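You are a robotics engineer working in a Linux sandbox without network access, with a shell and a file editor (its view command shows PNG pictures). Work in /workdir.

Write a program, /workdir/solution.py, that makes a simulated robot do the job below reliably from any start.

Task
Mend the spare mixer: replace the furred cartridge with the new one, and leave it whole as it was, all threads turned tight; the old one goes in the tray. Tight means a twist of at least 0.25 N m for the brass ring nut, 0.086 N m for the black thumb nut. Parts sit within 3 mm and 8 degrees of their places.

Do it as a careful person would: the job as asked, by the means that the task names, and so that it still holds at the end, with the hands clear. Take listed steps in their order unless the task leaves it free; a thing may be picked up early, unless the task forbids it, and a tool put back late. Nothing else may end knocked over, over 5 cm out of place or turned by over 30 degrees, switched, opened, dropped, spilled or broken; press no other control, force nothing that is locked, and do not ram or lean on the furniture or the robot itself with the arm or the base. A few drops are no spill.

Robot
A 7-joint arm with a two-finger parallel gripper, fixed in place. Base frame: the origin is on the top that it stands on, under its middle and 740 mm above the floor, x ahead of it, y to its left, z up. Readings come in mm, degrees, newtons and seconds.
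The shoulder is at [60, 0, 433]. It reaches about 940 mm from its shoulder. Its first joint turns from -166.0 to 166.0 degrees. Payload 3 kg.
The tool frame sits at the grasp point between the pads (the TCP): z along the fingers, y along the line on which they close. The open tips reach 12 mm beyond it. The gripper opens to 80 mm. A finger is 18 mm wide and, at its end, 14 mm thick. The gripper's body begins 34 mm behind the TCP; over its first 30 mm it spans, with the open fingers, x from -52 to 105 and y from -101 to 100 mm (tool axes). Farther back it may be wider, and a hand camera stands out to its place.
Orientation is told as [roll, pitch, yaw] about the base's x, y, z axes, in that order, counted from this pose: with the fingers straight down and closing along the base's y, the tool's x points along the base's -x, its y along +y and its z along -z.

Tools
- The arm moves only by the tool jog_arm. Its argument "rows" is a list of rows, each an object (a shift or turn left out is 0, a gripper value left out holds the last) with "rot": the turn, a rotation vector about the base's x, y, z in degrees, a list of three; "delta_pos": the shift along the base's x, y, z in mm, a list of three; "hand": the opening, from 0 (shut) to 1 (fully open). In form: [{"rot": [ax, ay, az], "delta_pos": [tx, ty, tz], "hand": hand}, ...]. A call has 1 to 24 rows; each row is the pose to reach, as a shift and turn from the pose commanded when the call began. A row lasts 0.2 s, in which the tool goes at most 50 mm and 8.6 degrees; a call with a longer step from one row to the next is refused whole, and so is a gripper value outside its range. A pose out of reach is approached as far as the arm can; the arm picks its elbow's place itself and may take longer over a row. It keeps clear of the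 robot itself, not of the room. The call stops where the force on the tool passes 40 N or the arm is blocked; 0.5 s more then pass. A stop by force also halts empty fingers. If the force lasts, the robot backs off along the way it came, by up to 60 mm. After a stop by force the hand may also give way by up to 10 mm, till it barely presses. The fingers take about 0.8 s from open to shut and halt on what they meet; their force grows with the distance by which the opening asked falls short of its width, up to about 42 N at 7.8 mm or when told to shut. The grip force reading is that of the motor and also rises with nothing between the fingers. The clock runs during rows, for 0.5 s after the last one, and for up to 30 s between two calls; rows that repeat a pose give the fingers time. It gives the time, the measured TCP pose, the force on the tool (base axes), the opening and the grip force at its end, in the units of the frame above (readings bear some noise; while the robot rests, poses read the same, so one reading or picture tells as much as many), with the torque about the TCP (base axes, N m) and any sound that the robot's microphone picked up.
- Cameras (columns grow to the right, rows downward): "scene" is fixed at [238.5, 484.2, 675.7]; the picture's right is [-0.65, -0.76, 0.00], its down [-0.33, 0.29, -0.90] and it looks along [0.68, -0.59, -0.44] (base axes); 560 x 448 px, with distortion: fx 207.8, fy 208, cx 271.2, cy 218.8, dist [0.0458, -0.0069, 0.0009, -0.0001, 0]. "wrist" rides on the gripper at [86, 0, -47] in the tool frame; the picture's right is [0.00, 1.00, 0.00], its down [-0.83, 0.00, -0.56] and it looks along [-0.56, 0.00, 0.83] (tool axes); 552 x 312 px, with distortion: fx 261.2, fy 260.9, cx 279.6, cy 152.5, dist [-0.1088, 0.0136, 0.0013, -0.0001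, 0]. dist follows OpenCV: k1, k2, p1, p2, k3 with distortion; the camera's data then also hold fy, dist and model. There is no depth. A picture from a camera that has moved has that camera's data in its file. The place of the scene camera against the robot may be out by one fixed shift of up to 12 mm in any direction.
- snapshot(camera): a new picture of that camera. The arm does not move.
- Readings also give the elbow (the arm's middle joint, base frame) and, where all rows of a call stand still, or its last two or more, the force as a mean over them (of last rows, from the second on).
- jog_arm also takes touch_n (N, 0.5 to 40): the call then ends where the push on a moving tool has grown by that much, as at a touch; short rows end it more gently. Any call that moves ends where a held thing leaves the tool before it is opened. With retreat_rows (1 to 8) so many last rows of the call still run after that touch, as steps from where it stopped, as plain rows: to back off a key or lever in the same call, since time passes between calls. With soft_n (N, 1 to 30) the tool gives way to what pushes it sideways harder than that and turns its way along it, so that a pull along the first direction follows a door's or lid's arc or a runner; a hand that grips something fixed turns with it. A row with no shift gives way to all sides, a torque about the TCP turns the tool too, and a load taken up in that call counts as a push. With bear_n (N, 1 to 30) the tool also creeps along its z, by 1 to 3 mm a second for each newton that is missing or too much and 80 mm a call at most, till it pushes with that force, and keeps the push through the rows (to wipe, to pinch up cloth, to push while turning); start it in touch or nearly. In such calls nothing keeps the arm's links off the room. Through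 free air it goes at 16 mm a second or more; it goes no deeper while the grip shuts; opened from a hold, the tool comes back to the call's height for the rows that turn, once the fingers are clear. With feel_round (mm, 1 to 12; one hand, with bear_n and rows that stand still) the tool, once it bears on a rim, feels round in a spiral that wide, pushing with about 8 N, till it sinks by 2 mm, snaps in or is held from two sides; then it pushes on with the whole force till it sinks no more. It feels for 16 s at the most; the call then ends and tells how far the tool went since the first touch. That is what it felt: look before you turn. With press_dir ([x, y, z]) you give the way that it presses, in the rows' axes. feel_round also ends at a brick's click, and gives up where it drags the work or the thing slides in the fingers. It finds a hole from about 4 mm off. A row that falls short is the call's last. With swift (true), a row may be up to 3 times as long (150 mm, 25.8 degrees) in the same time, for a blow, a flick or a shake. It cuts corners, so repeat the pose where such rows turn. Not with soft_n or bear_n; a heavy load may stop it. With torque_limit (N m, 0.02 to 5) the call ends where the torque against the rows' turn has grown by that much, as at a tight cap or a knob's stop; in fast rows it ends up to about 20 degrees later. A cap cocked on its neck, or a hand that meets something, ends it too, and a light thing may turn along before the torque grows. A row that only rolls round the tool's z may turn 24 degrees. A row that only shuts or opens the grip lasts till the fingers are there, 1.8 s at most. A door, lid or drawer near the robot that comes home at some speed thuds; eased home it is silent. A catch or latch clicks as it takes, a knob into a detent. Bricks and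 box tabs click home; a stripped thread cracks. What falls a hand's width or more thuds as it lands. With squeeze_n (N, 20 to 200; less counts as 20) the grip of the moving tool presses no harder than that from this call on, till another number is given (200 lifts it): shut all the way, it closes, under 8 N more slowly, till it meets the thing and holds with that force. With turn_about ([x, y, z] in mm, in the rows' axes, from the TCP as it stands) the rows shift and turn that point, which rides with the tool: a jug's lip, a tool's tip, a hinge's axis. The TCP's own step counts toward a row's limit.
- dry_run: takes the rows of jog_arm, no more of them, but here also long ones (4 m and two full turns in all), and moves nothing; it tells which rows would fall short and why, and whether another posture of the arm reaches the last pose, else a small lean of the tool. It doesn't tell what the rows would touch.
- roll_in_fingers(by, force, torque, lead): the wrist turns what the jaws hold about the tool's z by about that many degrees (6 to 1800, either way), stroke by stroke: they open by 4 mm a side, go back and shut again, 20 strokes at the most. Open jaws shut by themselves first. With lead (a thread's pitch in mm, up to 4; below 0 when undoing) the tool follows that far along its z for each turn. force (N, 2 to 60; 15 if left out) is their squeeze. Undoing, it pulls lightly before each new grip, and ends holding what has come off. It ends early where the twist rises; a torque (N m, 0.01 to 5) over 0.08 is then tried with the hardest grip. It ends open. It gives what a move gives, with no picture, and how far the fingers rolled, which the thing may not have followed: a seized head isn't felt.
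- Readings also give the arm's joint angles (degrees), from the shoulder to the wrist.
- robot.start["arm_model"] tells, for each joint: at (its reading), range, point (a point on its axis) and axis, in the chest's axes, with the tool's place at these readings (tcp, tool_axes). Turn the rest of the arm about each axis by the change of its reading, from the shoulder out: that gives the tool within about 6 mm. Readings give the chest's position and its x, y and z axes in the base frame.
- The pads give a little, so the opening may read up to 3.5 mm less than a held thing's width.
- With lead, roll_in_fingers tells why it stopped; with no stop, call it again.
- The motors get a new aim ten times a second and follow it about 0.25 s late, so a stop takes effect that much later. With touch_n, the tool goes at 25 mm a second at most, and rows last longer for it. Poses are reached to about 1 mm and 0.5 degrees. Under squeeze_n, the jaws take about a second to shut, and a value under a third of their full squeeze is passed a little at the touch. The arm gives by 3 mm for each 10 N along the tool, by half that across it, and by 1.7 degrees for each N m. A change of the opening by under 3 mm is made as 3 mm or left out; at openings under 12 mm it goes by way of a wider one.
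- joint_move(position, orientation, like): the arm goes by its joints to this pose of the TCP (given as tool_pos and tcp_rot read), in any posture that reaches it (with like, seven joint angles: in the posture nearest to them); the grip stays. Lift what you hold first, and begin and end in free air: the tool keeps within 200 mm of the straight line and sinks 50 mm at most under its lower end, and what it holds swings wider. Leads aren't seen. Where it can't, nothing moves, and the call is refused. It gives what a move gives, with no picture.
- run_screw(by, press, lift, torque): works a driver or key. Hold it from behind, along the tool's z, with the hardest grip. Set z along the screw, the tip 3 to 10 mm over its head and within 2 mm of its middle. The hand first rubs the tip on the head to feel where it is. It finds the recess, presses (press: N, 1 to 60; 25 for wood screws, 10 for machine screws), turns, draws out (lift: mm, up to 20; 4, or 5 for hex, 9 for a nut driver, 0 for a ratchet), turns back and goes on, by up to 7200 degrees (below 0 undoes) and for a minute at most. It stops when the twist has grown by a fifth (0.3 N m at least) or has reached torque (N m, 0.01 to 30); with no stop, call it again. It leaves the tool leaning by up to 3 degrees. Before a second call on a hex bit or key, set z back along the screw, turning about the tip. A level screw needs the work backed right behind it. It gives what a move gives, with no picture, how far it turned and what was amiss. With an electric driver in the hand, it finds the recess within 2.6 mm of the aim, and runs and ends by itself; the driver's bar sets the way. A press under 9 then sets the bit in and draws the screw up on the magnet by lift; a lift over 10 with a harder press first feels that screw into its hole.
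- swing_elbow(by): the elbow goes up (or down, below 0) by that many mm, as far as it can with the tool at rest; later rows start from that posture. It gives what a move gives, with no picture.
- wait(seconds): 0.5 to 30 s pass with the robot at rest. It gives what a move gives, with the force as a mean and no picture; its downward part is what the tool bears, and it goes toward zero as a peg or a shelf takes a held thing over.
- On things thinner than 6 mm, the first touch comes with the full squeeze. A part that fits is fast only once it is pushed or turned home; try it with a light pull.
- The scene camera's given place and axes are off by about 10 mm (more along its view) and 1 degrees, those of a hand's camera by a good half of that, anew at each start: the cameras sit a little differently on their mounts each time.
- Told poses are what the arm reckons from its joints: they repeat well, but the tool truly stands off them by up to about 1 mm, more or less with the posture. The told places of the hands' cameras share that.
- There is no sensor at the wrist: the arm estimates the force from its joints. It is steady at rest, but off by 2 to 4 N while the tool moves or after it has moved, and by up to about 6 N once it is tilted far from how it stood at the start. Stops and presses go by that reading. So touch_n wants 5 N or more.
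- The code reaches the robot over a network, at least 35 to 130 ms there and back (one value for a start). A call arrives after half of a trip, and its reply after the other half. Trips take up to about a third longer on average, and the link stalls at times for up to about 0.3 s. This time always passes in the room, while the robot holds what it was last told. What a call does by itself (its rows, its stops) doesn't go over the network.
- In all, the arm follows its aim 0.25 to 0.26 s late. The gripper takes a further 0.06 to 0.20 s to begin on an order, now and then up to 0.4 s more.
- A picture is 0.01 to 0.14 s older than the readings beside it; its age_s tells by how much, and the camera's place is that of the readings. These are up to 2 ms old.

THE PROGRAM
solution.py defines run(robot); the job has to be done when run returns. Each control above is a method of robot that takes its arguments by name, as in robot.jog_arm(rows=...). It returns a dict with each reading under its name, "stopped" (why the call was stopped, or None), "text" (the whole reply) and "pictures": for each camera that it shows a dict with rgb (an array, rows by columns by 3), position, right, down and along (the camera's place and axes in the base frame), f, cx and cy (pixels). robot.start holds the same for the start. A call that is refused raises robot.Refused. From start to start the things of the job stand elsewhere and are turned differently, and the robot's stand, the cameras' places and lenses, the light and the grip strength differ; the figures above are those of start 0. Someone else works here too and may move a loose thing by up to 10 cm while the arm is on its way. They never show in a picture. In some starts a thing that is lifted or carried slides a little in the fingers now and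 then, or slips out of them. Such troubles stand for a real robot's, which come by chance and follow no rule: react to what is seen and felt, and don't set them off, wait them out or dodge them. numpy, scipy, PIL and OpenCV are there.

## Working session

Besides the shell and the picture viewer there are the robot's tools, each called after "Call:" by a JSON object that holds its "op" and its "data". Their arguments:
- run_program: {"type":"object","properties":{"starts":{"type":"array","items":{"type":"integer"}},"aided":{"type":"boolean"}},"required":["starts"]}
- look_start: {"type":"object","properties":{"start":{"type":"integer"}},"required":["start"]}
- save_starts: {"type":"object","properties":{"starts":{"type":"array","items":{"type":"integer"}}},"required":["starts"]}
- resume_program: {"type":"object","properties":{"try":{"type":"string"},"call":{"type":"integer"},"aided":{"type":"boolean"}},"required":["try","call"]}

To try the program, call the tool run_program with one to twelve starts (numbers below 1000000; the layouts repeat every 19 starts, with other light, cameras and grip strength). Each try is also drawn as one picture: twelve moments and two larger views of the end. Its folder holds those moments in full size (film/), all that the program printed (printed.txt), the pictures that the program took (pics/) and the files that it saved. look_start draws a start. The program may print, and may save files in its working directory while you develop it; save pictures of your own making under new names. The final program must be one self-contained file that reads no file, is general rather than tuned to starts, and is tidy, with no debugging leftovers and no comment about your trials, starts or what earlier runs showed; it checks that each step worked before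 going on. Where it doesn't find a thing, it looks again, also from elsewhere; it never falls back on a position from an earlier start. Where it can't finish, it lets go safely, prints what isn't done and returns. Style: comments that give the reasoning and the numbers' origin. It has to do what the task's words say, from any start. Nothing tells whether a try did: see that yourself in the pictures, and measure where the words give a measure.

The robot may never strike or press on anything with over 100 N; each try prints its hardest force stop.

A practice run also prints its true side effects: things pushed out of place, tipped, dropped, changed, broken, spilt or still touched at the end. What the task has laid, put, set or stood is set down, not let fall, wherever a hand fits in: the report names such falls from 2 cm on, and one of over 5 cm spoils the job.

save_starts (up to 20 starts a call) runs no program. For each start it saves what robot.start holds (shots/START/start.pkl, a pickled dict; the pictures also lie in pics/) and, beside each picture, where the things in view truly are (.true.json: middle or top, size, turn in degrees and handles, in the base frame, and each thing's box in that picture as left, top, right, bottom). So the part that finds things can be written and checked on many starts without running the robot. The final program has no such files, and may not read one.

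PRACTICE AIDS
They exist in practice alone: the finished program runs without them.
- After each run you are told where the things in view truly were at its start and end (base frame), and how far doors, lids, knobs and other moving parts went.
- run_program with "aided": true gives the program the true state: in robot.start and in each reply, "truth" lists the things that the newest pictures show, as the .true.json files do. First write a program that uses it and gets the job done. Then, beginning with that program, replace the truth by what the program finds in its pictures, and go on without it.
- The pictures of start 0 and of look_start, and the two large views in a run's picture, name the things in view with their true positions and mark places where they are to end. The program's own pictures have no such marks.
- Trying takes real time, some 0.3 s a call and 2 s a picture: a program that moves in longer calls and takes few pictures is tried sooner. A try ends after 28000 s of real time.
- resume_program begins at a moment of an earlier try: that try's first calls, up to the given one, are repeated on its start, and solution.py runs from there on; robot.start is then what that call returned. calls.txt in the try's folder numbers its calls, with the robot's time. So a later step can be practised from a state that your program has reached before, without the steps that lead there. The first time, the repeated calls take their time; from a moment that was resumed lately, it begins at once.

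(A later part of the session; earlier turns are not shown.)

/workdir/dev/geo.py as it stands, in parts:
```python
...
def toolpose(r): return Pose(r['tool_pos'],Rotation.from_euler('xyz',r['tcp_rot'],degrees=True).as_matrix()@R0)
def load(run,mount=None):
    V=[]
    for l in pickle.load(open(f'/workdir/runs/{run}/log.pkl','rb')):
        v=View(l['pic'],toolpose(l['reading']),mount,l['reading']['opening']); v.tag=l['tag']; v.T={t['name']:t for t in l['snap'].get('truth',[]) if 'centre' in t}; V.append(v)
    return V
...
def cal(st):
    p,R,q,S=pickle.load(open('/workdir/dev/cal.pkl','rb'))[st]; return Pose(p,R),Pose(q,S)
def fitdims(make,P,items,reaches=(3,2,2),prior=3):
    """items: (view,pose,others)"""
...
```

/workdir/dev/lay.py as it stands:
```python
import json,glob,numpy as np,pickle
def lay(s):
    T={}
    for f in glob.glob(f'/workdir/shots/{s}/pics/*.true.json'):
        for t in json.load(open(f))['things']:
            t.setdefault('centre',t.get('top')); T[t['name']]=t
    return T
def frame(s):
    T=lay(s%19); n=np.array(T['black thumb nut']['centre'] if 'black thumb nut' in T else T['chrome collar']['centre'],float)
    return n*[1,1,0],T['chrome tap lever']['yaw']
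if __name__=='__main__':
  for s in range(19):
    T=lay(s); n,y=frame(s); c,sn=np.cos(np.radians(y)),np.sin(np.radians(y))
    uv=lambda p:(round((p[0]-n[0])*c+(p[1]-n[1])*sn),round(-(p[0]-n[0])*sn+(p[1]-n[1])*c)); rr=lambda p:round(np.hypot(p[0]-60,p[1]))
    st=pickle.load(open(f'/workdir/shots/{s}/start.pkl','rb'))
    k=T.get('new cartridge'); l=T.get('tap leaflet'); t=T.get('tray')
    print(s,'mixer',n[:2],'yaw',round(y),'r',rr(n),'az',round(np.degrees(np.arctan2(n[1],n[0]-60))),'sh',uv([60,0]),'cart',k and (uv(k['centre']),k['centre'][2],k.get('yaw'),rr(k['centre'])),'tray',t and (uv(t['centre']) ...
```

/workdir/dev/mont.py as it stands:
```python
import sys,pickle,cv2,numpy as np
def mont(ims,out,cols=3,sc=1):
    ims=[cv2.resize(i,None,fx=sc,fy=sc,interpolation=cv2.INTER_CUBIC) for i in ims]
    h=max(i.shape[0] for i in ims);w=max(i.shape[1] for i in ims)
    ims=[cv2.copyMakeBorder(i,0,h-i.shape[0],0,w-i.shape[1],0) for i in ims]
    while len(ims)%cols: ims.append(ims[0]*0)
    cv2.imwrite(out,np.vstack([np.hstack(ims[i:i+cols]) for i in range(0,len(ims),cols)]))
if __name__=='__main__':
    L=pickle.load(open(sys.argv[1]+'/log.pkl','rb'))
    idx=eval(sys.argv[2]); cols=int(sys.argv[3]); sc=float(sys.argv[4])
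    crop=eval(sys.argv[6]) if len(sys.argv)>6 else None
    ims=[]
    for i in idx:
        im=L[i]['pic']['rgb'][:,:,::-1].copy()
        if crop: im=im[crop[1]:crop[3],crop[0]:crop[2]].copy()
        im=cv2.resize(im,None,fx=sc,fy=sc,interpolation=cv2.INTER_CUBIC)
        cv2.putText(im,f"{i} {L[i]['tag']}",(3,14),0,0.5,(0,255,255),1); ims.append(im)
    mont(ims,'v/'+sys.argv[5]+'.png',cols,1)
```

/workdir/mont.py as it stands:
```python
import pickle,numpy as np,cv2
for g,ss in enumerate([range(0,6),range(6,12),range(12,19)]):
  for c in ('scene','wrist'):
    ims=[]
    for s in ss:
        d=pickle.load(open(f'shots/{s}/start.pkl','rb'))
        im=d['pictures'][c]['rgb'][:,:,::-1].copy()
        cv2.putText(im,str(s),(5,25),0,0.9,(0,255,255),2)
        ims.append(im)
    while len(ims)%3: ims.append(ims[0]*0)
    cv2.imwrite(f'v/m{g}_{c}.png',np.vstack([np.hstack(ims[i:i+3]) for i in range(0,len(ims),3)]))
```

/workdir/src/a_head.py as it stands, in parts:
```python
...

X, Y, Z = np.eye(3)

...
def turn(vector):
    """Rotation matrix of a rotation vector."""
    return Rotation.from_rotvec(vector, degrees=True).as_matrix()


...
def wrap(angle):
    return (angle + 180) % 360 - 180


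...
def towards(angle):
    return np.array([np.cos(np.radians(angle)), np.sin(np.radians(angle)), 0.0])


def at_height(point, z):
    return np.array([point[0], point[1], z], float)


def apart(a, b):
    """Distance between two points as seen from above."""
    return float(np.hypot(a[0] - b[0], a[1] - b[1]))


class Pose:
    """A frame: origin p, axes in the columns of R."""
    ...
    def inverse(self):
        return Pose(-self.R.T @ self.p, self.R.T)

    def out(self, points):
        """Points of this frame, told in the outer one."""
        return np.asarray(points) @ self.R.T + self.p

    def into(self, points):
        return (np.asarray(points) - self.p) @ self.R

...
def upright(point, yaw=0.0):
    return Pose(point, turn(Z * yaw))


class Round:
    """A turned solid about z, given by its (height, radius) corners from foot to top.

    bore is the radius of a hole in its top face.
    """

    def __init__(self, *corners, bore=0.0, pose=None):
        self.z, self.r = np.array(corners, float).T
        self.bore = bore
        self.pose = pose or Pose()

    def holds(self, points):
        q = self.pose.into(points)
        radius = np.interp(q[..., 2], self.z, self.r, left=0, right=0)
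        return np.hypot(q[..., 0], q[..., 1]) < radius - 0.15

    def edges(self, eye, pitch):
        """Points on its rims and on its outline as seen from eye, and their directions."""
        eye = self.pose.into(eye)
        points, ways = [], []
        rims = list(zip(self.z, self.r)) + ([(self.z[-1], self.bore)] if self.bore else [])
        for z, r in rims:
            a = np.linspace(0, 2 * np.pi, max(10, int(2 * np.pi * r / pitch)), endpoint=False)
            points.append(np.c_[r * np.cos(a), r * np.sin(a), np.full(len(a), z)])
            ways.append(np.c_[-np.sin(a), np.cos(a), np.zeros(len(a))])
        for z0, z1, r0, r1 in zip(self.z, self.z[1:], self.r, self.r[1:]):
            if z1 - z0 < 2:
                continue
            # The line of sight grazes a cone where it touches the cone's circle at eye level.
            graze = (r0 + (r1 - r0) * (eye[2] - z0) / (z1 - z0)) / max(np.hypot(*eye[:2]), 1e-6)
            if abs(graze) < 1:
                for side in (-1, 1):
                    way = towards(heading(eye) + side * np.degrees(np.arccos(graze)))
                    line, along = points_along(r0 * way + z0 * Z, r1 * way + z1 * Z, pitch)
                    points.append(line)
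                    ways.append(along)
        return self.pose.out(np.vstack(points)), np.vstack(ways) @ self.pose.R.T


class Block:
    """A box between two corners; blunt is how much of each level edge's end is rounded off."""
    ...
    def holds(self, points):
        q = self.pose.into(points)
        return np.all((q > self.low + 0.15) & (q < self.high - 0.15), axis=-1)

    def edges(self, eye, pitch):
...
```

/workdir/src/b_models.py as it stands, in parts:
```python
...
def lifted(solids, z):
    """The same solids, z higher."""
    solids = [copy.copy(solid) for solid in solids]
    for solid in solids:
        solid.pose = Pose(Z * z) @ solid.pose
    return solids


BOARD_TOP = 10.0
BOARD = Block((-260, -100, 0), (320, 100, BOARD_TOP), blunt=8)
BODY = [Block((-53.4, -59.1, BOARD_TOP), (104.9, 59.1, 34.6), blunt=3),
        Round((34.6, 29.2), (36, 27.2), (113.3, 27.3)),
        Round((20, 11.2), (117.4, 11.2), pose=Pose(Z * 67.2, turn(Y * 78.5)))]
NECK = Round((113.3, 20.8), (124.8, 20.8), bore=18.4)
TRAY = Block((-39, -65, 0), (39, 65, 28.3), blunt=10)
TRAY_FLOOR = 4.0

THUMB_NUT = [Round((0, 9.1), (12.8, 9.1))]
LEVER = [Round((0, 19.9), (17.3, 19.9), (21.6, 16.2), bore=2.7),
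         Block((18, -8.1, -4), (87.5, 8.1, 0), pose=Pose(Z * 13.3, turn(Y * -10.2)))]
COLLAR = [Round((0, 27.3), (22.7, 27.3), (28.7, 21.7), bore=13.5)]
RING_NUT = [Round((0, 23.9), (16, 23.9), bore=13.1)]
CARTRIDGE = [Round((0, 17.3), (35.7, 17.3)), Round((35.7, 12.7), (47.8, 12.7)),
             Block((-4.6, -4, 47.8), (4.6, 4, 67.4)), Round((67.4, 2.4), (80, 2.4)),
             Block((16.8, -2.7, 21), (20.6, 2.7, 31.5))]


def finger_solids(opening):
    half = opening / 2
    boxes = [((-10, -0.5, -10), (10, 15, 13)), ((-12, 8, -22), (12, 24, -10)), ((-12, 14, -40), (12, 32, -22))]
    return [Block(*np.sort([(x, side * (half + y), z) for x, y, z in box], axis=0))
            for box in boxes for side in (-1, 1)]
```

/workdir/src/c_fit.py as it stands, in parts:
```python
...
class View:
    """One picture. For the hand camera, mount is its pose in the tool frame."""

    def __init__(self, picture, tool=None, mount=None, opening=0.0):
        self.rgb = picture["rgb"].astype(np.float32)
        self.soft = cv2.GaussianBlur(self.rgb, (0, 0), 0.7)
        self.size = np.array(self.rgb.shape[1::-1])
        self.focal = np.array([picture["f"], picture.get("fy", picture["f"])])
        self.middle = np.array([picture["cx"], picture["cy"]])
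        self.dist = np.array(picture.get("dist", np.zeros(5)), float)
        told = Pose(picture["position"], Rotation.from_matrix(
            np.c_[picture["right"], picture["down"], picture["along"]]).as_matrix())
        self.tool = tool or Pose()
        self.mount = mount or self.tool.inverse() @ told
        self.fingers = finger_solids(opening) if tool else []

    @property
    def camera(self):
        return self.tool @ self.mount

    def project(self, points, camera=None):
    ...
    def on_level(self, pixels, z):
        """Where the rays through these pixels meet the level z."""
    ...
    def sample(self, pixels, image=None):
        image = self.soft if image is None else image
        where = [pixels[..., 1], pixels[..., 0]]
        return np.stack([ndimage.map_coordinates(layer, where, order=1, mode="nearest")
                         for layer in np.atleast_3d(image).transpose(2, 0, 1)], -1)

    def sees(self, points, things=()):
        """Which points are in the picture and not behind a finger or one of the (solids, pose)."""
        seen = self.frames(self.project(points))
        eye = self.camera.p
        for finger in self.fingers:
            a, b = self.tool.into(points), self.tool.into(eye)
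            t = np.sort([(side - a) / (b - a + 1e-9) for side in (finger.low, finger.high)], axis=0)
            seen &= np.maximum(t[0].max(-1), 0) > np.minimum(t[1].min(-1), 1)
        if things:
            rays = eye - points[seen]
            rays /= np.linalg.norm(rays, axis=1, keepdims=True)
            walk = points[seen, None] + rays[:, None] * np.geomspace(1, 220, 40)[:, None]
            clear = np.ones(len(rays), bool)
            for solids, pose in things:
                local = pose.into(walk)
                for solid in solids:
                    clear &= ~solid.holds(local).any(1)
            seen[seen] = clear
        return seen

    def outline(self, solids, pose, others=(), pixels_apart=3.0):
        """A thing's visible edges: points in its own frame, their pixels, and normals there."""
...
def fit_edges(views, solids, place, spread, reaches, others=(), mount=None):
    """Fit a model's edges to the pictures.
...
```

```bash
cd /workdir
python - <<'E'
import re
p='/workdir/src/b_models.py'; s=open(p).read()
i=s.index('TRAY = Block'); j=s.index('def finger_solids')
s=s[:i]+'''TRAY_FLOOR = 4.0


class Part:
    """A loose thing.

    colour names its paint (see View.paint) and seat the height of its foot in the mixer.
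    The fingers take it with the TCP grip above its foot and then read width. ways are
    the hand's yaws against the part in which they can; a round part has none.
    """

    def __init__(self, name, colour, solids, seat=0.0, grip=0.0, width=0.0, ways=()):
        self.name, self.colour, self.solids = name, colour, solids
        self.seat, self.grip, self.width, self.ways = seat, grip, width, ways
        self.points = np.vstack([solid.edges(1e3 * X, 5)[0] for solid in solids])
        bulk = solids[0].edges(1e3 * X, 5)[0]
        self.middle = Z * bulk[:, 2].max() / 2
        self.radius = bulk[:, 0].max()

    def resting(self, attitude, spot):
        """Its pose in this attitude with its middle over spot and its lowest point at spot's height."""
        return Pose(at_height(spot - attitude @ self.middle, spot[2] - np.min(self.points @ attitude[2])),
                    attitude)


CARTRIDGE = [Round((0, 17.3), (35.7, 17.3)), Round((35.7, 12.7), (47.8, 12.7)),
             Block((-4.6, -4, 47.8), (4.6, 4, 67.4)), Round((67.4, 2.4), (80, 2.4))]
LUG = Block((16.8, -2.7, 21), (20.6, 2.7, 31.5))

# The palm is 34 mm behind the TCP and the stud's tip at 175, so on the mixer the TCP
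# can't go below 141: that sets the grips of collar and ring nut.
THUMB_NUT = Part("thumb nut", "black", [Round((0, 9.1), (12.8, 9.1))], seat=167.4, grip=13.6, width=17)
LEVER = Part("lever", "chrome",
             [Round((0, 19.9), (17.3, 19.9), (21.6, 16.2), bore=2.7),
              Block((18, -8.1, -4), (87.5, 8.1, 0), pose=Pose(Z * 13.3, turn(Y * -10.2)))],
             seat=146, grip=14, width=39.4, ways=(0, 180))
COLLAR = Part("collar", "chrome", [Round((0, 27.3), (22.7, 27.3), (28.7, 21.7), bore=13.5)],
              seat=113.3, grip=29.2, width=52.1)
RING_NUT = Part("ring nut", "brass", [Round((0, 23.9), (16, 23.9), bore=13.1)],
                seat=116.6, grip=25, width=45.7)
OLD, NEW = (Part(name, colour, CARTRIDGE + [LUG], seat=95, grip=62, width=8.5, ways=(90, -90, 0, 180))
            for name, colour in (("furred cartridge", "fur"), ("new cartridge", "deep blue")))
TRAY = Part("tray", "red", [Block((-39, -65, 0), (39, 65, 28.3), blunt=10)], ways=(0, 180))


'''+s[j:]
open(p,'w').write(s)

p='/workdir/src/c_fit.py'; s=open(p).read()
s=s.replace('''    """One picture. For the hand camera, mount is its pose in the tool frame."""

    def __init__(self, picture, tool=None, mount=None, opening=0.0):
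''','''    """One picture. For the hand camera, mount is its pose in the tool frame.

    grey is the colour that a grey thing as light as the board has in it; till the board
    has been seen, that of warm room light is taken.
    """

    def __init__(self, picture, tool=None, mount=None, opening=0.0, grey=None):
        self.grey = np.array([86.0, 78, 70]) if grey is None else grey
''')
s=s.replace('''    def sees(self, points, things=()):''','''    def paint(self, name):
        """A mask of the pixels with this colour. Logs of colour ratios don't change with shade."""
        tone = np.log((self.soft + 4) / self.grey)
        light = tone[..., 1]
        red, blue = tone[..., 0] - light, tone[..., 2] - light
        # Each limit lies midway between the measured (red, blue) of two look-alikes: board
        # (-0.25, 0.27), new cartridge (-0.5, 0.5), wood (0.2, -0.2), brass (0.2, -1),
        # tray and lug (0.9, 0), fur (0.07, -0.18), chrome, paper and black (0, 0).
        return {
            "blue": lambda: blue - red > 0.26,
            "deep blue": lambda: blue - red > 0.76,
            "wood": lambda: (red - blue > 0.2) & (red < 0.5) & (blue > -0.55),
            "brass": lambda: blue < -0.58,
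            "red": lambda: red > 0.5,
            "fur": lambda: (red < 0.13) & (blue < -0.09) & (blue > -0.4),
            "chrome": lambda: (np.abs(blue - red) < 0.2) & (light > 0),
            "paper": lambda: (np.abs(blue - red) < 0.2) & (light > 0.68),
            "black": lambda: (np.abs(blue - red) < 0.25) & (light < -0.2),
        }[name]().astype(np.float32)

    def sees(self, points, things=()):''')
s=s.replace('''        if things:
            rays''','''        if things and seen.any():
            rays''')
open(p,'w').write(s)
E
cat > src/d_find.py <<'E'


def fit_pose(views, solids, pose, reaches, shift=(5, 5, 1), swing=(1, 1, 6), others=(), axes=None):
    """The pose near this one that fits the pictures best, and how well (0 to 1).

    shift and swing tell how far it may be off along and about the axes (the base's if none).
    """
    axes = np.eye(3) if axes is None else axes

    def place(x):
        return Pose(pose.p + axes @ x[:3], turn(axes @ x[3:]) @ pose.R)

    x, score = fit_edges(views, solids, place, [*shift, *swing], reaches, others)
    return place(x), score


def level_grid(middle, half, cell, z):
    """Points on a level, as [row along y, column along x]."""
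    steps = np.arange(-half, half + 1, cell)
    x, y = np.meshgrid(middle[0] + steps, middle[1] + steps)
    return np.stack([x, y, np.full(x.shape, float(z))], -1)


def find_board(views):
    """The board's middle and long way, roughly: the best blue oblong of its size. None if there's none."""
    cell = 8
    grid = level_grid(SHOULDER, 1000, cell, BOARD_TOP)
    votes = np.zeros(grid.shape[:2], np.float32)
    for view in views:
        blue = view.sample(view.project(grid), view.paint("blue"))[..., 0]
        # What isn't blue may only be hidden, so it counts for less.
        votes += view.sees(grid) * np.where(blue > 0.5, 1, -0.3)
    half = (BOARD.high - BOARD.low)[:2] / 2
    near = level_grid((0, 0), 44 * cell, cell, 0)
    best, found = 0.2, None
    for yaw in range(0, 180, 2):
        outside = np.max(np.abs(upright((0, 0, 0), yaw).into(near)[..., :2]) - half, -1)
        shape = np.select([outside < 0, outside < 40], [1, -0.5]) / np.sum(outside < 0)
        match = cv2.filter2D(votes, -1, shape.astype(np.float32), borderType=cv2.BORDER_CONSTANT)
        if match.max() > best:
            best, found = match.max(), upright(grid.reshape(-1, 3)[match.argmax()], yaw)
    return found


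def place_mixer(view, board):
    """The mixer's rough pose from a picture of the whole board: its foot covers the blue off the middle."""
    options = [board @ upright((0, 0, 0), yaw) @ Pose(-(BOARD.low + BOARD.high) / 2 * X - BOARD_TOP * Z)
               for yaw in (0, 180)]
    whole = BODY + [solid for part in (COLLAR, LEVER, THUMB_NUT) for solid in lifted(part.solids, part.seat)]
    fits = []
    for pose in options:
        pose, _ = fit_pose([view], [BOARD], pose, (10, 6, 3), (15, 15, 10), (1, 1, 3))
        fits.append(fit_pose([view], whole, pose, (3, 2), (3, 3, 3), (0.5, 0.5, 1)))
    pose, score = max(fits, key=lambda fit: fit[1])
    return upright(at_height(pose.p, 0), pose.yaw), [f[1] for f in fits]


def board_grey(view, mixer):
    """View.grey for this camera and light, from the colour of the board."""
    pixels = view.project(mixer.out(level_grid((0, 0), 250, 10, BOARD_TOP)[16:-16].reshape(-1, 3)))
    colours = view.sample(pixels)[view.sample(pixels, view.paint("blue"))[:, 0] > 0.5]
    return (np.median(colours, 0) + 4) / np.exp([-0.25, 0, 0.27])


def calibrate(views, mixer, solids):
    """Fit the mixer's pose and the camera's mount together; gives both and the fit's score.

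    The camera sits up to 15 mm off its told place. As the hand turns, that error
    turns with it and the mixer's doesn't, so views from all round tell them apart.
    The board's long, lone edges come first, since they are found from far off.
    """
    mount = views[0].mount
    for model, hiding, reaches in (([BOARD], solids, (24, 16, 10, 6, 3)), ([BOARD] + solids, [], (4, 3, 2, 2))):
        def place(x, start=mixer):
            return upright(start.p + [x[0], x[1], 0], start.yaw + x[2])

        def remount(x, start=mount):
            return Pose(start.p + x[3:6], turn(x[6:]) @ start.R)

        x, score = fit_edges(views, model, place, (10, 10, 2, 7, 7, 7, 0.7, 0.7, 0.7), reaches,
                             [(hiding, mixer)], remount)
        mixer, mount = place(x), remount(x)
    for view in views:
        view.mount = mount
    return mixer, mount, score


def attitudes(part):
    """The ways in which a part can lie: upright, upside down and on its side, turned every way."""
    yaws = range(0, 360, 12)
    if part is TRAY:
        return [turn(Z * yaw) for yaw in yaws[:15]]
    if part is LEVER:
        return [turn(Z * yaw) @ turn(X * roll) @ turn(Y * dip)
                for roll, dip in ((0, 0), (180, 5), (90, 0), (-90, 0)) for yaw in yaws]
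    return [np.eye(3), turn(X * 180)] + [turn(Z * yaw) @ turn(Y * -90) for yaw in yaws]


def painted(view, part, pose):
    """The share of the part's bulk that has its colour in the picture."""
    pixels = view.project(pose.out(part.solids[0].edges(1e3 * X, 3)[0]))
    inside = np.zeros(view.rgb.shape[:2], np.uint8)
    cv2.fillConvexPoly(inside, cv2.convexHull(pixels.round().astype(np.int32)), 1)
    return float(view.paint(part.colour)[inside > 0].sum() / max(inside.sum(), 1))


def likeness(view, part, pose, score):
    """How sure it is that the part is there. Mirroring sides and bores leave a third in its colour."""
    return score * min(1, painted(view, part, pose) / 0.3)


def search(view, part, level, others):
    """Look all over a picture for a part. level(point) is the height of what lies under a point.

    Patches of the part's colour are tried with each of its attitudes. Gives a list of
    (likeness, pose), the best first.
    """
    far = np.linalg.norm(view.on_level([view.middle], BOARD_TOP)[0] - view.camera.p)
    size = part.radius * view.focal[0] / far
    paint = view.paint(part.colour)
    blobs = cv2.GaussianBlur(paint, (0, 0), 0.6 * size) - 0.7 * cv2.GaussianBlur(paint, (0, 0), 1.8 * size)
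    rows, columns = np.nonzero((blobs == ndimage.maximum_filter(blobs, int(2 * size))) & (blobs > 0.08))
    if not len(rows):
        return []
    patches = np.c_[columns, rows][np.argsort(-blobs[rows, columns])]
    spots = view.on_level(patches, BOARD_TOP + part.middle[2])
    patches = patches[view.sees(spots, others) & np.isfinite([level(spot) for spot in spots])][:6]

    smooth = cv2.GaussianBlur(view.rgb, (0, 0), 1.2)
    slope = np.stack(np.gradient(smooth, axis=(1, 0)), -1)
    steps = np.unique(np.linspace(-size, size, 15).round())
    shifts = np.stack(np.meshgrid(steps, steps), -1).reshape(-1, 1, 2)
    shape = [solid for solid in part.solids if solid is not LUG]

    def laid(attitude, pixel):
        rise = part.resting(attitude, np.zeros(3)).out(part.middle)[2]
        under = np.nan_to_num(level(view.on_level([pixel], BOARD_TOP / 2 + rise)[0]))
        return part.resting(attitude, at_height(view.on_level([pixel], under + rise)[0], under))

    found = []
    for patch in patches:
        guesses = []
        for attitude in attitudes(part):
            _, pixels, normals = view.outline(shape, laid(attitude, patch), pixels_apart=max(3, size / 4))
            if len(pixels) > 8:
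                column, row = np.clip((pixels + shifts).round().astype(int), 0, view.size - 1).T
                across, along = (np.linalg.norm(np.einsum("psck,pk->psc", slope[row, column], way), axis=-1)
                                 for way in (normals, normals[:, ::-1] * (1, -1)))
                merit = np.mean(np.maximum(across - along, 0) / (across + 4), 0)
                guesses.append((merit.max(), laid(attitude, patch + shifts[merit.argmax(), 0])))
        for _, pose in sorted(guesses, key=lambda guess: -guess[0])[:4]:
            pose, score = fit_pose([view], shape, pose, (4, 3, 2), (5, 5, 3), (1, 1, 6), others)
            found.append((likeness(view, part, pose, score), pose))
    return sorted(found, key=lambda find: -find[0])


def turn_to_lug(views, pose):
    """A cartridge's pose with x through its red lug, or None if no picture shows that."""
    spins = np.arange(0, 360, 3)
    spots = pose.out([19.5 * towards(spin) + z * Z for spin in spins for z in (24, 27, 30)])
    red = sum(view.sample(view.project(spots), view.paint("red"))[:, 0] * view.sees(spots, [(CARTRIDGE, pose)])
              for view in views).reshape(len(spins), -1).mean(1)
    red = ndimage.gaussian_filter1d(red, 2, mode="wrap") - ndimage.uniform_filter1d(red, 20, mode="wrap")
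    return pose @ upright((0, 0, 0), spins[red.argmax()]) if red.max() > 0.25 else None
E
sed -i 's/^X, Y, Z = np.eye(3)/X, Y, Z = np.eye(3)\nSHOULDER = np.array([60.0, 0, 433])/' src/a_head.py
cat > dev/g8.py <<'E'
exec(open('dev/geo.py').read())
from lay import lay,frame
import time
for s in range(19):
    st=pickle.load(open(f'shots/{s}/start.pkl','rb')); n,y=frame(s); t=time.time()
    b=find_board([View(st['pictures']['scene']),View(st['pictures']['wrist'],toolpose(st),None,80)])
    print(s,b and ((b.p-n-30*towards(y)).round(),wrap(2*(b.yaw-y))/2),round(time.time()-t,1),end=' | ')
print()
whole = BODY + [solid for part in (COLLAR, LEVER, THUMB_NUT) for solid in lifted(part.solids, part.seat)]
for st in (19,20,21,23,24,25,28,29,30,31):
    V=load(f'012_start{st}')[:7]; n,y=frame(st); t0=time.time(); m0,p0=cal(st)
    b=find_board(V[:1]); p,sc=place_mixer(V[0],b); q,m,s=calibrate(V,p,whole)
    print(st,(p.p-n).round(),round(wrap(p.yaw-y),1),np.round(sc,2),'->',(q.p-p0.p).round(2),round(q.yaw-p0.yaw,2),(m.p-m0.p).round(2),round(s,2),round(time.time()-t0,1),board_grey(V[0],q).round())
E
python dev/g8.py
```

```text
0 (array([ -4., -11.,  10.]), 1.0) 0.4 | 1 (array([-6.,  6., 10.]), -1.4210854715202004e-14) 0.4 | 2 (array([-4.,  4., 10.]), -1.4210854715202004e-14) 0.4 | 3 (array([ 2.,  0., 10.]), -1.4210854715202004e-14) 0.4 | 4 (array([-4., -8., 10.]), -1.4210854715202004e-14) 0.4 | 5 (array([ -0., -10.,  10.]), -1.4210854715202004e-14) 0.4 | 6 (array([16., -4., 10.]), -1.4210854715202004e-14) 0.4 | 7 (array([-2., -4., 10.]), -1.4210854715202004e-14) 0.4 | 8 (array([-0.,  6., 10.]), 2.0) 0.4 | 9 (array([-8., -2., 10.]), -1.4210854715202004e-14) 0.4 | 10 (array([-4.,  5., 10.]), -1.0) 0.4 | 11 (array([-6.,  6., 10.]), 1.0) 0.4 | 12 (array([18., 14., 10.]), 2.0) 0.4 |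 13 (array([-14.,  -0.,  10.]), -1.0) 0.4 | 14 (array([ 1.,  8., 10.]), -1.0) 0.4 | 15 (array([17.,  7., 10.]), -1.0) 0.4 | 16 (array([-12.,   0.,  10.]), -1.4210854715202004e-14) 0.4 | 17 (array([-4., -4., 10.]), -1.4210854715202004e-14) 0.4 | 18 (array([ -6., -12.,  10.]), -1.4210854715202004e-14) 0.4 | 
19 [ 3. -8.  0.] -0.3 [0.67 0.37] -> [0.   0.02 0.  ] 0.07 [ 0.27  0.02 -0.2 ] 0.67 1.5 [71. 64. 59.]
20 [-8.  1.  0.] -0.2 [0.61 0.34] -> [-0.12 -0.03  0.  ] 0.05 [ 0.24 -0.1  -0.2 ] 0.69 1.6 [90. 86. 79.]
21 [-7. -3.  0.] -1.0 [0.74 0.31] -> [0.08 0.07 0.  ] 0.09 [ 0.15 -0.11 -0.43] 0.7 1.6 [95. 86. 78.]
23 [2. 1. 0.] 0.1 [0.78 0.37] -> [0.01 0.02 0.  ] 0.05 [ 0.26 -0.13 -0.46] 0.7 1.5 [74. 71. 66.]
24 [-11.  -5.   0.] 0.4 [0.77 0.48] -> [-0.23  0.23  0.  ] 0.0 [ 0.24 -0.16 -0.16] 0.68 1.4 [114. 104.  98.]
25 [6. 0. 0.] 0.1 [0.72 0.45] -> [-0.09  0.01  0.  ] -0.06 [ 0.28  0.03 -0.04] 0.7 1.5 [100.  85.  75.]
28 [1. 3. 0.] 0.1 [0.76 0.41] -> [-0.04  0.07  0.  ] -0.01 [ 0.14  0.03 -0.14] 0.69 1.5 [86. 78. 68.]
29 [-3. -4.  0.] -0.6 [0.47 0.35] -> [0.06 0.03 0.  ] 0.01 [ 0.15 -0.06 -0.3 ] 0.71 1.5 [94. 85. 74.]
30 [-5.  8.  0.] -0.2 [0.48 0.4 ] -> [-0.06  0.02  0.  ] 0.01 [ 0.05 -0.01 -0.28] 0.7 1.5 [107.  99.  88.]
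31 [-12.  -4.   0.] -0.4 [0.63 0.49] -> [-0.04  0.07  0.  ] -0.02 [-0.08 -0.02 -0.21] 0.76 1.5 [86. 78. 70.]
```

```bash
cd /workdir && python - <<'E'
p='/workdir/src/d_find.py'; s=open(p).read()
i=s.index('def place_mixer'); j=s.index('def attitudes')
s=s[:i]+'''def board_grey(view, board):
    """View.grey for this camera and light, from the colour of the board."""
    pixels = view.project(board.out([(x, y, 0) for x in range(-250, 251, 10) for y in range(-80, 81, 10)]))
    colours = view.sample(pixels)[view.sample(pixels, view.paint("blue"))[:, 0] > 0.5]
    return (np.median(colours, 0) + 4) / np.exp([-0.25, 0, 0.27])


def calibrate(views, mixer, solids, reaches, hiding=()):
    """Fit the mixer's pose and the camera's mount (which is left in the views) together.

    The camera sits up to 15 mm off its told place. As the hand turns, that error
    turns with it and the mixer's doesn't, so views from all round tell them apart.
    """
    mount = views[0].mount

    def place(x):
        return upright(mixer.p + [x[0], x[1], 0], mixer.yaw + x[2])

    def remount(x):
        return Pose(mount.p + x[3:6], turn(x[6:]) @ mount.R)

    x, score = fit_edges(views, solids, place, (10, 10, 2, 7, 7, 7, 0.7, 0.7, 0.7), reaches,
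                         [(hiding, mixer)], remount)
    for view in views:
        view.mount = remount(x)
    return place(x), score


def find_mixer(views, board):
    """The mixer's pose and the fit's score, from views all round and the board's rough place.

    The board's long, lone edges come first, since they are found from far off. They
    leave open at which end the spout is; the mixer's own edges tell that.
    """
    middle = Pose((BOARD.low + BOARD.high) / 2 * X + BOARD_TOP * Z)
    mixer, _ = calibrate(views, board @ middle.inverse(), [BOARD], (24, 16, 10, 6, 3), WHOLE)
    ends = [mixer @ middle @ upright((0, 0, 0), yaw) @ middle.inverse() for yaw in (0, 180)]
    return max((fit_pose(views, WHOLE[1:], end, (4, 3, 2), (3, 3, 0.01), (0.01, 0.01, 1)) for end in ends),
               key=lambda fit: fit[1])


'''+s[j:]
open(p,'w').write(s)
p='/workdir/src/b_models.py'; s=open(p).read()
s=s.replace('''ways=(0, 180))


def finger''','''ways=(0, 180))
WHOLE = BODY + [solid for part in (COLLAR, LEVER, THUMB_NUT) for solid in lifted(part.solids, part.seat)]


def finger''')
open(p,'w').write(s)
E
cat > dev/g8.py <<'E'
exec(open('dev/geo.py').read())
from lay import lay,frame
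import time
for st in (19,20,21,23,24,25,28,29,30,31):
    V=load(f'012_start{st}'); n,y=frame(st); t0=time.time(); m0,p0=cal(st); T=lay(st%19)
    b=find_board(V[:1]); q,s=find_mixer(V[:4],b); g=board_grey(V[0],b)
    print(st,(q.p-p0.p).round(2),round(q.yaw-p0.yaw,2),(V[0].mount.p-m0.p).round(2),round(s,2),round(time.time()-t0,1))
    q,s=calibrate(V[:7],q,[BOARD]+WHOLE,(4,3,2,2))
    for v in V: v.mount=V[0].mount; v.grey=g
    def level(p):
        u=q.into(p); return 10. if BOARD.holds(at_height(u,5)) else 0. if u[1]>-200 and -500<u[0]<600 and u[1]<400 else np.nan
    for part,idx in ((TRAY,(0,)),(NEW,(0,7,8,9))):
      for i in idx:
        t0=time.time(); F=search(V[i],part,level,[(WHOLE,q)]); t=T[part.name]
        if not F: print('   none'); continue
        p=F[0][1]; c=p.out([0,0,40 if part is NEW else 4]); oth=[f[0] for f in F if apart(f[1].p,p.p)>8 or f[1].R[:,2]@p.R[:,2]<.95]
        l=turn_to_lug([V[i]],p) if part is NEW else p
        print('  ',part.name[:4],i,round(F[0][0],2),'2nd',np.round(oth[:1],2),(c-t['centre']).round(1),'tilt',round(p.tilt),'yaw',l and round(l.yaw),t['yaw'],round(time.time()-t0,1))
E
python dev/g8.py
```

```text
19 [ 0.55 -0.16  0.  ] -0.75 [-2.11  0.29 -2.86] 0.47 0.8
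   tray 0 0.95 2nd [0.3] [-1.9 -0.5 -1.1] tilt 1 yaw 45 45.0 0.1
   new  0 0.16 2nd [0.14] [-9.3 -2.3  0.6] tilt 0 yaw None 30.0 0.2
   new  7 0.6 2nd [0.26] [-1.4 -1.2 -1.2] tilt 0 yaw None 30.0 0.3
   new  8 0.65 2nd [0.42] [-1.6 -0.7 -1.2] tilt 0 yaw None 30.0 0.3
   new  9 0.61 2nd [0.44] [-1.4 -0.9 -0.2] tilt 0 yaw 30 30.0 0.3
20 [-0.19 -0.29  0.  ] 0.72 [-2.39  1.02 -2.31] 0.42 0.9
   tray 0 0.75 2nd [] [-1.6 -1.3 -1.9] tilt 1 yaw 90 90.0 0.1
   new  0 0.76 2nd [0.45] [ 1.7 -1.2 -0.4] tilt 90 yaw None 97.0 0.2
   new  7 0.84 2nd [0.31] [ 1.1 -1.6 -2.6] tilt 91 yaw None 97.0 0.3
   new  8 0.75 2nd [0.41] [-0.1 -1.  -0.5] tilt 90 yaw None 97.0 0.3
   new  9 0.6 2nd [0.4] [ 1.3 -1.2  0.9] tilt 90 yaw 97 97.0 0.3
21 [-0.63  1.09  0.  ] 0.67 [-3.05 -0.19 -2.75] 0.46 0.7
   tray 0 0.78 2nd [0.39] [-0.8  0.5 -2.1] tilt 1 yaw 90 90.0 0.1
   new  0 0.25 2nd [0.23] [-16.1 -13.4   0.2] tilt 180 yaw None 49.0 0.2
   new  7 0.63 2nd [0.45] [-2.1 -0.7  0.2] tilt 0 yaw None 49.0 0.2
   new  8 0.68 2nd [0.49] [-1.8 -0.5 -0.5] tilt 0 yaw None 49.0 0.2
   new  9 0.67 2nd [0.44] [-2.2 -0.  -0.2] tilt 0 yaw 48 49.0 0.3
23 [ 0.36 -0.02  0.  ] -1.07 [-3.65  1.53 -3.51] 0.41 0.7
   tray 0 0.94 2nd [0.37] [-1.2 -0.8 -1.5] tilt 1 yaw 90 90.0 0.1
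   new  0 0.78 2nd [0.47] [ 1.3  0.5 -2.7] tilt 90 yaw None -89.0 0.2
   new  7 0.71 2nd [0.41] [ 0.3  0.  -4.5] tilt 91 yaw -83 -89.0 0.2
   new  8 0.65 2nd [0.49] [-0.1  0.5 -2.7] tilt 90 yaw -87 -89.0 0.5
   new  9 0.6 2nd [0.52] [-0.6 -0.1 -3.4] tilt 90 yaw -87 -89.0 0.2
24 [ 0.03 -0.16  0.  ] 0.25 [-1.15  0.25 -1.42] 0.53 0.7
   tray 0 0.89 2nd [0.31] [-4.2  0.  -2. ] tilt 1 yaw 90 90.0 0.1
   new  0 0.73 2nd [0.45] [-1.1 -1.9 -0.1] tilt 0 yaw None 68.0 0.2
   new  7 0.7 2nd [0.55] [-3.2 -0.8 -0.8] tilt 0 yaw None 68.0 0.2
   new  8 0.67 2nd [0.54] [-2.6 -0.8 -0.6] tilt 0 yaw None 68.0 0.2
   new  9 0.64 2nd [0.38] [-2.4  0.2  0.1] tilt 0 yaw 69 68.0 0.3
25 [-0.18  0.46  0.  ] 0.83 [-2.02  1.07 -2.07] 0.45 0.7
   tray 0 0.95 2nd [] [ 0.6 -1.5 -1.7] tilt 1 yaw 90 90.0 0.1
   new  0 0.78 2nd [0.56] [ 1.  -1.9  0.1] tilt 0 yaw None 27.0 0.2
   new  7 0.63 2nd [0.33] [-0.2 -1.1 -1.6] tilt 0 yaw None 27.0 0.3
   new  8 0.67 2nd [0.41] [-0.5 -1.7 -0.4] tilt 0 yaw 27 27.0 0.3
   new  9 0.66 2nd [0.44] [ 0.1 -0.8  0.6] tilt 0 yaw 27 27.0 0.3
28 [ 0.4  -1.27  0.  ] -0.92 [-2.65 -0.85 -1.95] 0.43 0.7
   tray 0 0.73 2nd [0.33] [ -0.2  -2.1 -11.3] tilt 0 yaw 89 90.0 0.1
   new  0 0.73 2nd [0.41] [2.8 0.7 0.1] tilt 0 yaw None -155.0 0.2
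   new  7 0.63 2nd [0.26] [ 2.2  0.8 -2.4] tilt 0 yaw -156 -155.0 0.3
   new  8 0.66 2nd [0.38] [ 1.   0.9 -1.9] tilt 0 yaw -157 -155.0 0.3
   new  9 0.65 2nd [0.47] [ 0.8  0.8 -1. ] tilt 0 yaw None -155.0 0.3
29 [ 0.34 -0.72  0.  ] -0.56 [-2.23 -0.88 -2.83] 0.49 0.8
   tray 0 0.85 2nd [] [-0.8 -0.5 -1.5] tilt 1 yaw 45 45.0 0.1
   new  0 0.71 2nd [0.4] [ 0.8 -2.6 -0.3] tilt 0 yaw None 62.0 0.2
   new  7 0.54 2nd [0.2] [-0.8 -0.9 -0.4] tilt 0 yaw None 62.0 0.3
   new  8 0.71 2nd [0.48] [-0.5 -1.3 -0. ] tilt 0 yaw None 62.0 0.3
   new  9 0.62 2nd [0.43] [-0.9 -0.5 -0.8] tilt 0 yaw 64 62.0 0.3
30 [ 0.13 -0.62  0.  ] -0.94 [-2.94 -0.26 -2.72] 0.49 0.7
   tray 0 0.76 2nd [0.32] [-2.1  1.1 -0.9] tilt 0 yaw 45 45.0 0.1
   new  0 0.52 2nd [0.39] [-31.5  -1.8  -0.3] tilt 180 yaw None 62.0 0.2
   new  7 0.7 2nd [0.39] [-1.  -0.4  0.1] tilt 0 yaw None 62.0 0.3
   new  8 0.64 2nd [0.55] [-1.  -0.8 -0.2] tilt 0 yaw None 62.0 0.3
   new  9 0.7 2nd [0.48] [-0.6 -0.2 -1. ] tilt 0 yaw 62 62.0 0.3
31 [-0.08  0.31  0.  ] 0.53 [-1.79  1.58 -1.5 ] 0.52 0.7
   tray 0 0.64 2nd [0.32] [ 1.3  0.  -0.5] tilt 1 yaw 156 -23.0 0.1
   new  0 0.75 2nd [0.67] [ 2.4 -0.3  1.1] tilt 90 yaw None 86.0 0.2
   new  7 0.61 2nd [0.43] [ 0.1 -1.8 -1. ] tilt 90 yaw None 86.0 0.2
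   new  8 0.75 2nd [0.41] [-0.3 -0.1 -0.3] tilt 90 yaw None 86.0 0.3
   new  9 0.6 2nd [0.34] [-1.6 -0.5  1.2] tilt 90 yaw None 86.0 0.3
```

```bash
cd /workdir && cat > dev/g9.py <<'E'
exec(open('dev/geo.py').read())
from lay import lay,frame
items=[];ims=[]
for st in (19,21,30,25,31):
    m,pose=cal(st); V=load(f'012_start{st}',m)
    items+=[(v,pose,[(WHOLE,pose),(TRAY.solids,pose@Pose((275,0,10)))]) for v in V[:7]]
    g=board_grey(V[0],pose@Pose((30,0,10)))
    for i in (0,7,8):
        v=V[i]; v.grey=g; c=v.project(np.array(lay(st%19)['new cartridge']['centre'])).astype(int); h=25 if i==0 else 50
        tone=np.log((v.soft+4)/g); d=np.clip((tone[...,2]-tone[...,0])*200,0,255).astype('u1')
        for im in (v.rgb[...,::-1].astype('u1'),cv2.applyColorMap(d,cv2.COLORMAP_JET)):
            ims.append(cv2.resize(im[max(0,c[1]-h):c[1]+h,c[0]-h:c[0]+h],(200,200),interpolation=0))
mont(ims,'v/a.png',6)
fitdims(lambda a,b,w,z:[Block((a,-w,z-.1),(b,w,z),blunt=8)],dict(a=-260,b=320,w=100,z=10),items)
E
python dev/g9.py
```

```text
a=-259.8(0.0) b=320.4(0.2) w=99.8(0.0) z=10.1(0.0) score 0.86
```

View /workdir/v/a.png

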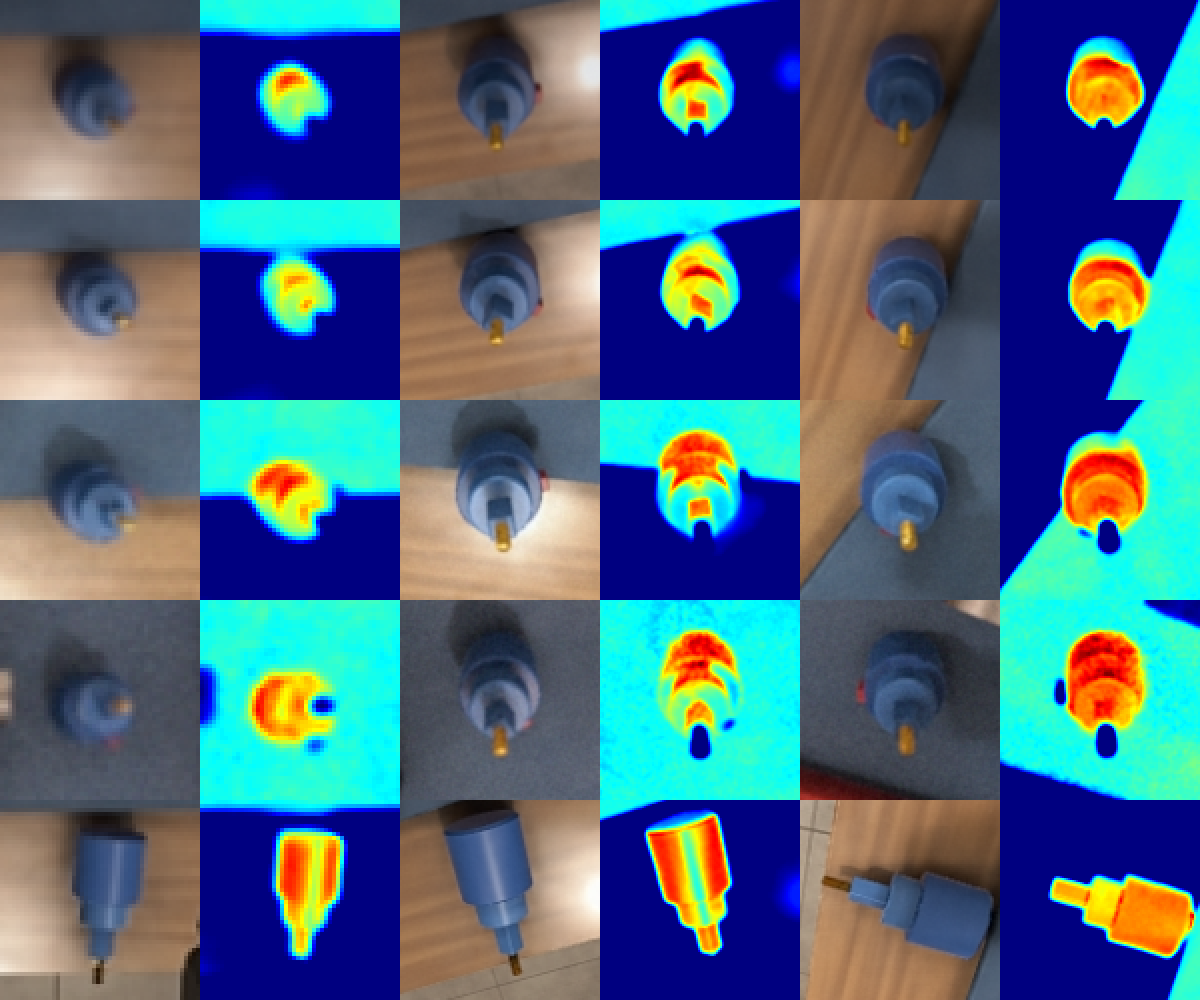

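```bash
cd /workdir && python - <<'E'
p='/workdir/src/c_fit.py'; s=open(p).read()
i=s.index('    def paint'); j=s.index('    def sees')
s=s[:i]+'''    def paint(self, name):
        """How much each pixel has this colour, 0 to 1. Logs of colour ratios don't change with shade."""
        tone = np.log((self.soft + 4) / self.grey)
        light = tone[..., 1]
        red, blue = tone[..., 0] - light, tone[..., 2] - light
        # The ramps lie between the measured (red, blue) of look-alikes: board (-0.25, 0.27),
        # new cartridge (-0.5, 0.5, less in glare), wood (0.2, -0.2), brass (0.2, -1), tray
        # and lug (0.9, 0), fur (0.07, -0.18), and chrome, paper and black (0, 0).
        plain = (np.abs(blue - red), 0.28, 0.14)
        ramps = {
            "blue": [(blue - red, 0.2, 0.32)],
            "deep blue": [(blue - red, 0.6, 0.78)],
            "wood": [(red - blue, 0.15, 0.25), (np.abs(red + blue), 0.4, 0.25)],
            "brass": [(red + blue, -0.25, -0.5)],
            "red": [(red + blue, 0.15, 0.45)],
            "fur": [(red + blue, -0.03, -0.09), (red - blue, 0.5, 0.35), (red - blue, 0.05, 0.15)],
            "chrome": [plain, (light, -0.2, 0.1)],
            "paper": [plain, (light, 0.6, 0.75)],
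            "black": [plain, (light, -0.05, -0.3)],
        }[name]
        return np.prod([np.clip((value - none) / (full - none), 0, 1) for value, none, full in ramps],
                       axis=0, dtype=np.float32)

'''+s[j:]
open(p,'w').write(s)
p='/workdir/src/d_find.py'; s=open(p).read()
s=s.replace('''    return max((fit_pose(views, WHOLE[1:], end, (4, 3, 2), (3, 3, 0.01), (0.01, 0.01, 1)) for end in ends),
               key=lambda fit: fit[1])
''','''    scores = [fit_pose(views, WHOLE[1:], end, (4, 3, 2), (3, 3, 3), (0.1, 0.1, 0.1))[1] for end in ends]
    return calibrate(views, ends[np.argmax(scores)], [BOARD] + WHOLE, (6, 4, 3, 2, 2))
''')
open(p,'w').write(s)
E
sed -i 's/for i in idx:/for i in idx if len(sys.argv)>1 else idx[:1]:/' dev/g8.py; python dev/g8.py
```

```text
19 [0.15 0.21 0.  ] 0.24 [ 0.25 -0.14 -0.99] 0.7 1.8
   tray 0 0.95 2nd [0.39] [-1.8 -1.  -0.5] tilt 1 yaw 45 45.0 0.1
   new  0 0.27 2nd [0.25] [ 14.7  -7.6 -22.2] tilt 90 yaw None 30.0 0.3
20 [ 0.01 -0.17  0.  ] 0.08 [ 0.12  0.08 -0.4 ] 0.7 1.4
   tray 0 0.73 2nd [0.27] [-1.2 -0.9 -2.4] tilt 1 yaw 90 90.0 0.2
   new  0 0.76 2nd [0.45] [ 1.7 -1.2 -0.4] tilt 90 yaw None 97.0 0.3
21 [-0.08  0.35  0.  ] 0.35 [-0.15 -0.24 -1.36] 0.72 1.3
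   tray 0 0.78 2nd [0.32] [-0.8  0.9 -2.6] tilt 1 yaw 89 90.0 0.1
   new  0 0.43 2nd [0.41] [-16.3 -13.4   0.3] tilt 180 yaw None 49.0 0.2
23 [0.2  0.02 0.  ] 0.15 [-0.51  0.02 -1.26] 0.72 1.4
   tray 0 0.94 2nd [0.4] [ 0.1 -0.7 -2.3] tilt 1 yaw 90 90.0 0.1
   new  0 0.76 2nd [0.5] [ 2.8  0.6 -2.7] tilt 90 yaw -88 -89.0 0.3
24 [ 0.21 -0.26  0.  ] -0.0 [-0.2  -0.03 -0.29] 0.7 1.3
   tray 0 0.91 2nd [0.38] [-4.3  0.4 -2.6] tilt 1 yaw 90 90.0 0.1
   new  0 0.73 2nd [0.45] [-1.1 -1.9 -0.1] tilt 0 yaw 66 68.0 0.2
25 [-0.    0.09  0.  ] 0.03 [-0.09 -0.11 -0.76] 0.73 1.3
   tray 0 0.95 2nd [] [ 0.7 -1.7 -1.4] tilt 1 yaw 90 90.0 0.1
   new  0 0.78 2nd [0.56] [ 1.  -1.9  0.1] tilt 0 yaw 27 27.0 0.3
28 [ 0.15 -0.02  0.  ] -0.02 [-0.38 -0.01 -0.46] 0.71 1.3
   tray 0 0.73 2nd [0.29] [ -0.1  -1.7 -11.9] tilt 0 yaw 89 90.0 0.1
   new  0 0.73 2nd [0.41] [2.7 0.8 0.1] tilt 0 yaw -153 -155.0 0.2
29 [0.09 0.05 0.  ] 0.01 [-0.06 -0.09 -0.84] 0.74 1.2
   tray 0 0.84 2nd [] [-1.  -0.8 -1.2] tilt 1 yaw 45 45.0 0.1
   new  0 0.72 2nd [0.46] [ 0.8 -2.6 -0.3] tilt 0 yaw None 62.0 0.2
30 [-0.27 -0.04  0.  ] -0.1 [-0.22  0.06 -0.88] 0.72 1.3
   tray 0 0.76 2nd [0.32] [-2.1  1.1 -0.9] tilt 0 yaw 45 45.0 0.1
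   new  0 0.49 2nd [0.37] [-29.8  -1.4  -0.2] tilt 180 yaw None 62.0 0.2
31 [-0.05  0.17  0.  ] 0.08 [-0.37  0.15 -0.78] 0.79 1.2
   tray 0 0.65 2nd [0.3] [ 1.2  0.3 -0.9] tilt 1 yaw 156 -23.0 0.1
   new  0 0.75 2nd [0.67] [ 2.4 -0.3  1.1] tilt 90 yaw None 86.0 0.2
```

```bash
cd /workdir && python - <<'E'
p='/workdir/src/d_find.py'; s=open(p).read()
i=s.index('def attitudes'); j=s.index('def painted')
s=s[:i]+'''def attitudes(part):
    """The ways in which a part can lie (upright, on its side, upside down), each turned every way."""
    def all_round(attitude):
        return [turn(Z * yaw) @ attitude for yaw in range(0, 360, 10)]

    if part is TRAY:
        return [all_round(np.eye(3))[:18]]
    if part is LEVER:
        return [all_round(turn(X * roll) @ turn(Y * dip)) for roll, dip in ((0, 0), (180, 5), (90, 0), (-90, 0))]
    ways = [[np.eye(3)], all_round(turn(Y * -90)), [turn(X * 180)]]
    return ways[:2] if LUG in part.solids else ways


'''+s[j:]
i=s.index('    found = []\n    for patch'); j=s.index('    return sorted(found')
s=s[:i]+'''    def slid(attitude, patch):
        """The best of the outline's shifts round the patch: edges should run along it, not across."""
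        _, pixels, normals = view.outline(shape, laid(attitude, patch), pixels_apart=max(3, size / 4))
        if len(pixels) < 8:
            return 0, attitude, patch
        column, row = np.clip((pixels + shifts).round().astype(int), 0, view.size - 1).T
        across, along = (np.linalg.norm(np.einsum("psck,pk->psc", slope[row, column], way), axis=-1)
                         for way in (normals, normals[:, ::-1] * (1, -1)))
        merit = np.mean(np.maximum(across - along, 0) / (across + 4), 0)
        return merit.max(), attitude, patch + shifts[merit.argmax(), 0]

    found = []
    for patch in patches:
        for way in attitudes(part):
            guesses = sorted((slid(attitude, patch) for attitude in way), key=lambda guess: -guess[0])
            for _, attitude, pixel in guesses[:2]:
                pose, score = fit_pose([view], shape, laid(attitude, pixel), (4, 3, 2), (5, 5, 3), others=others)
                found.append((likeness(view, part, pose, score), pose))
'''+s[j:]
open(p,'w').write(s)
p='/workdir/src/a_head.py'; s=open(p).read()
s=s.replace('''    bore is the radius of a hole in its top face.
''','''    bore and hollow are the radii of the holes in its top face and its foot face.
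''').replace('bore=0.0, pose=None):','bore=0.0, hollow=0.0, pose=None):').replace('''        self.bore = bore
''','''        self.rims = [(z, r) for z, r in (*corners, (self.z[-1], bore), (self.z[0], hollow)) if r]
''').replace('''        rims = list(zip(self.z, self.r)) + ([(self.z[-1], self.bore)] if self.bore else [])
        for z, r in rims:''','''        for z, r in self.rims:''')
open(p,'w').write(s)
E
python dev/g8.py | grep new
```

```text
   new  0 0.28 2nd [0.23] [-9.3 -2.3  0.6] tilt 0 yaw None 30.0 0.2
   new  0 0.76 2nd [0.38] [ 1.8 -1.1 -0.5] tilt 90 yaw None 97.0 0.2
   new  0 0.4 2nd [0.26] [-7.  -5.7  0.1] tilt 0 yaw None 49.0 0.2
   new  0 0.76 2nd [0.38] [ 2.8  0.6 -2.7] tilt 90 yaw -88 -89.0 0.2
   new  0 0.73 2nd [0.37] [-1.1 -1.9 -0.1] tilt 0 yaw 66 68.0 0.2
   new  0 0.78 2nd [0.49] [ 1.  -1.9  0.1] tilt 0 yaw 27 27.0 0.2
   new  0 0.73 2nd [0.34] [2.7 0.8 0.1] tilt 0 yaw -153 -155.0 0.2
   new  0 0.72 2nd [0.38] [ 0.8 -2.6 -0.3] tilt 0 yaw None 62.0 0.2
   new  0 0.37 2nd [0.28] [-16.9  -2.1   0. ] tilt 0 yaw None 62.0 0.2
   new  0 0.75 2nd [0.4] [ 2.4 -0.3  1.1] tilt 90 yaw None 86.0 0.2
```

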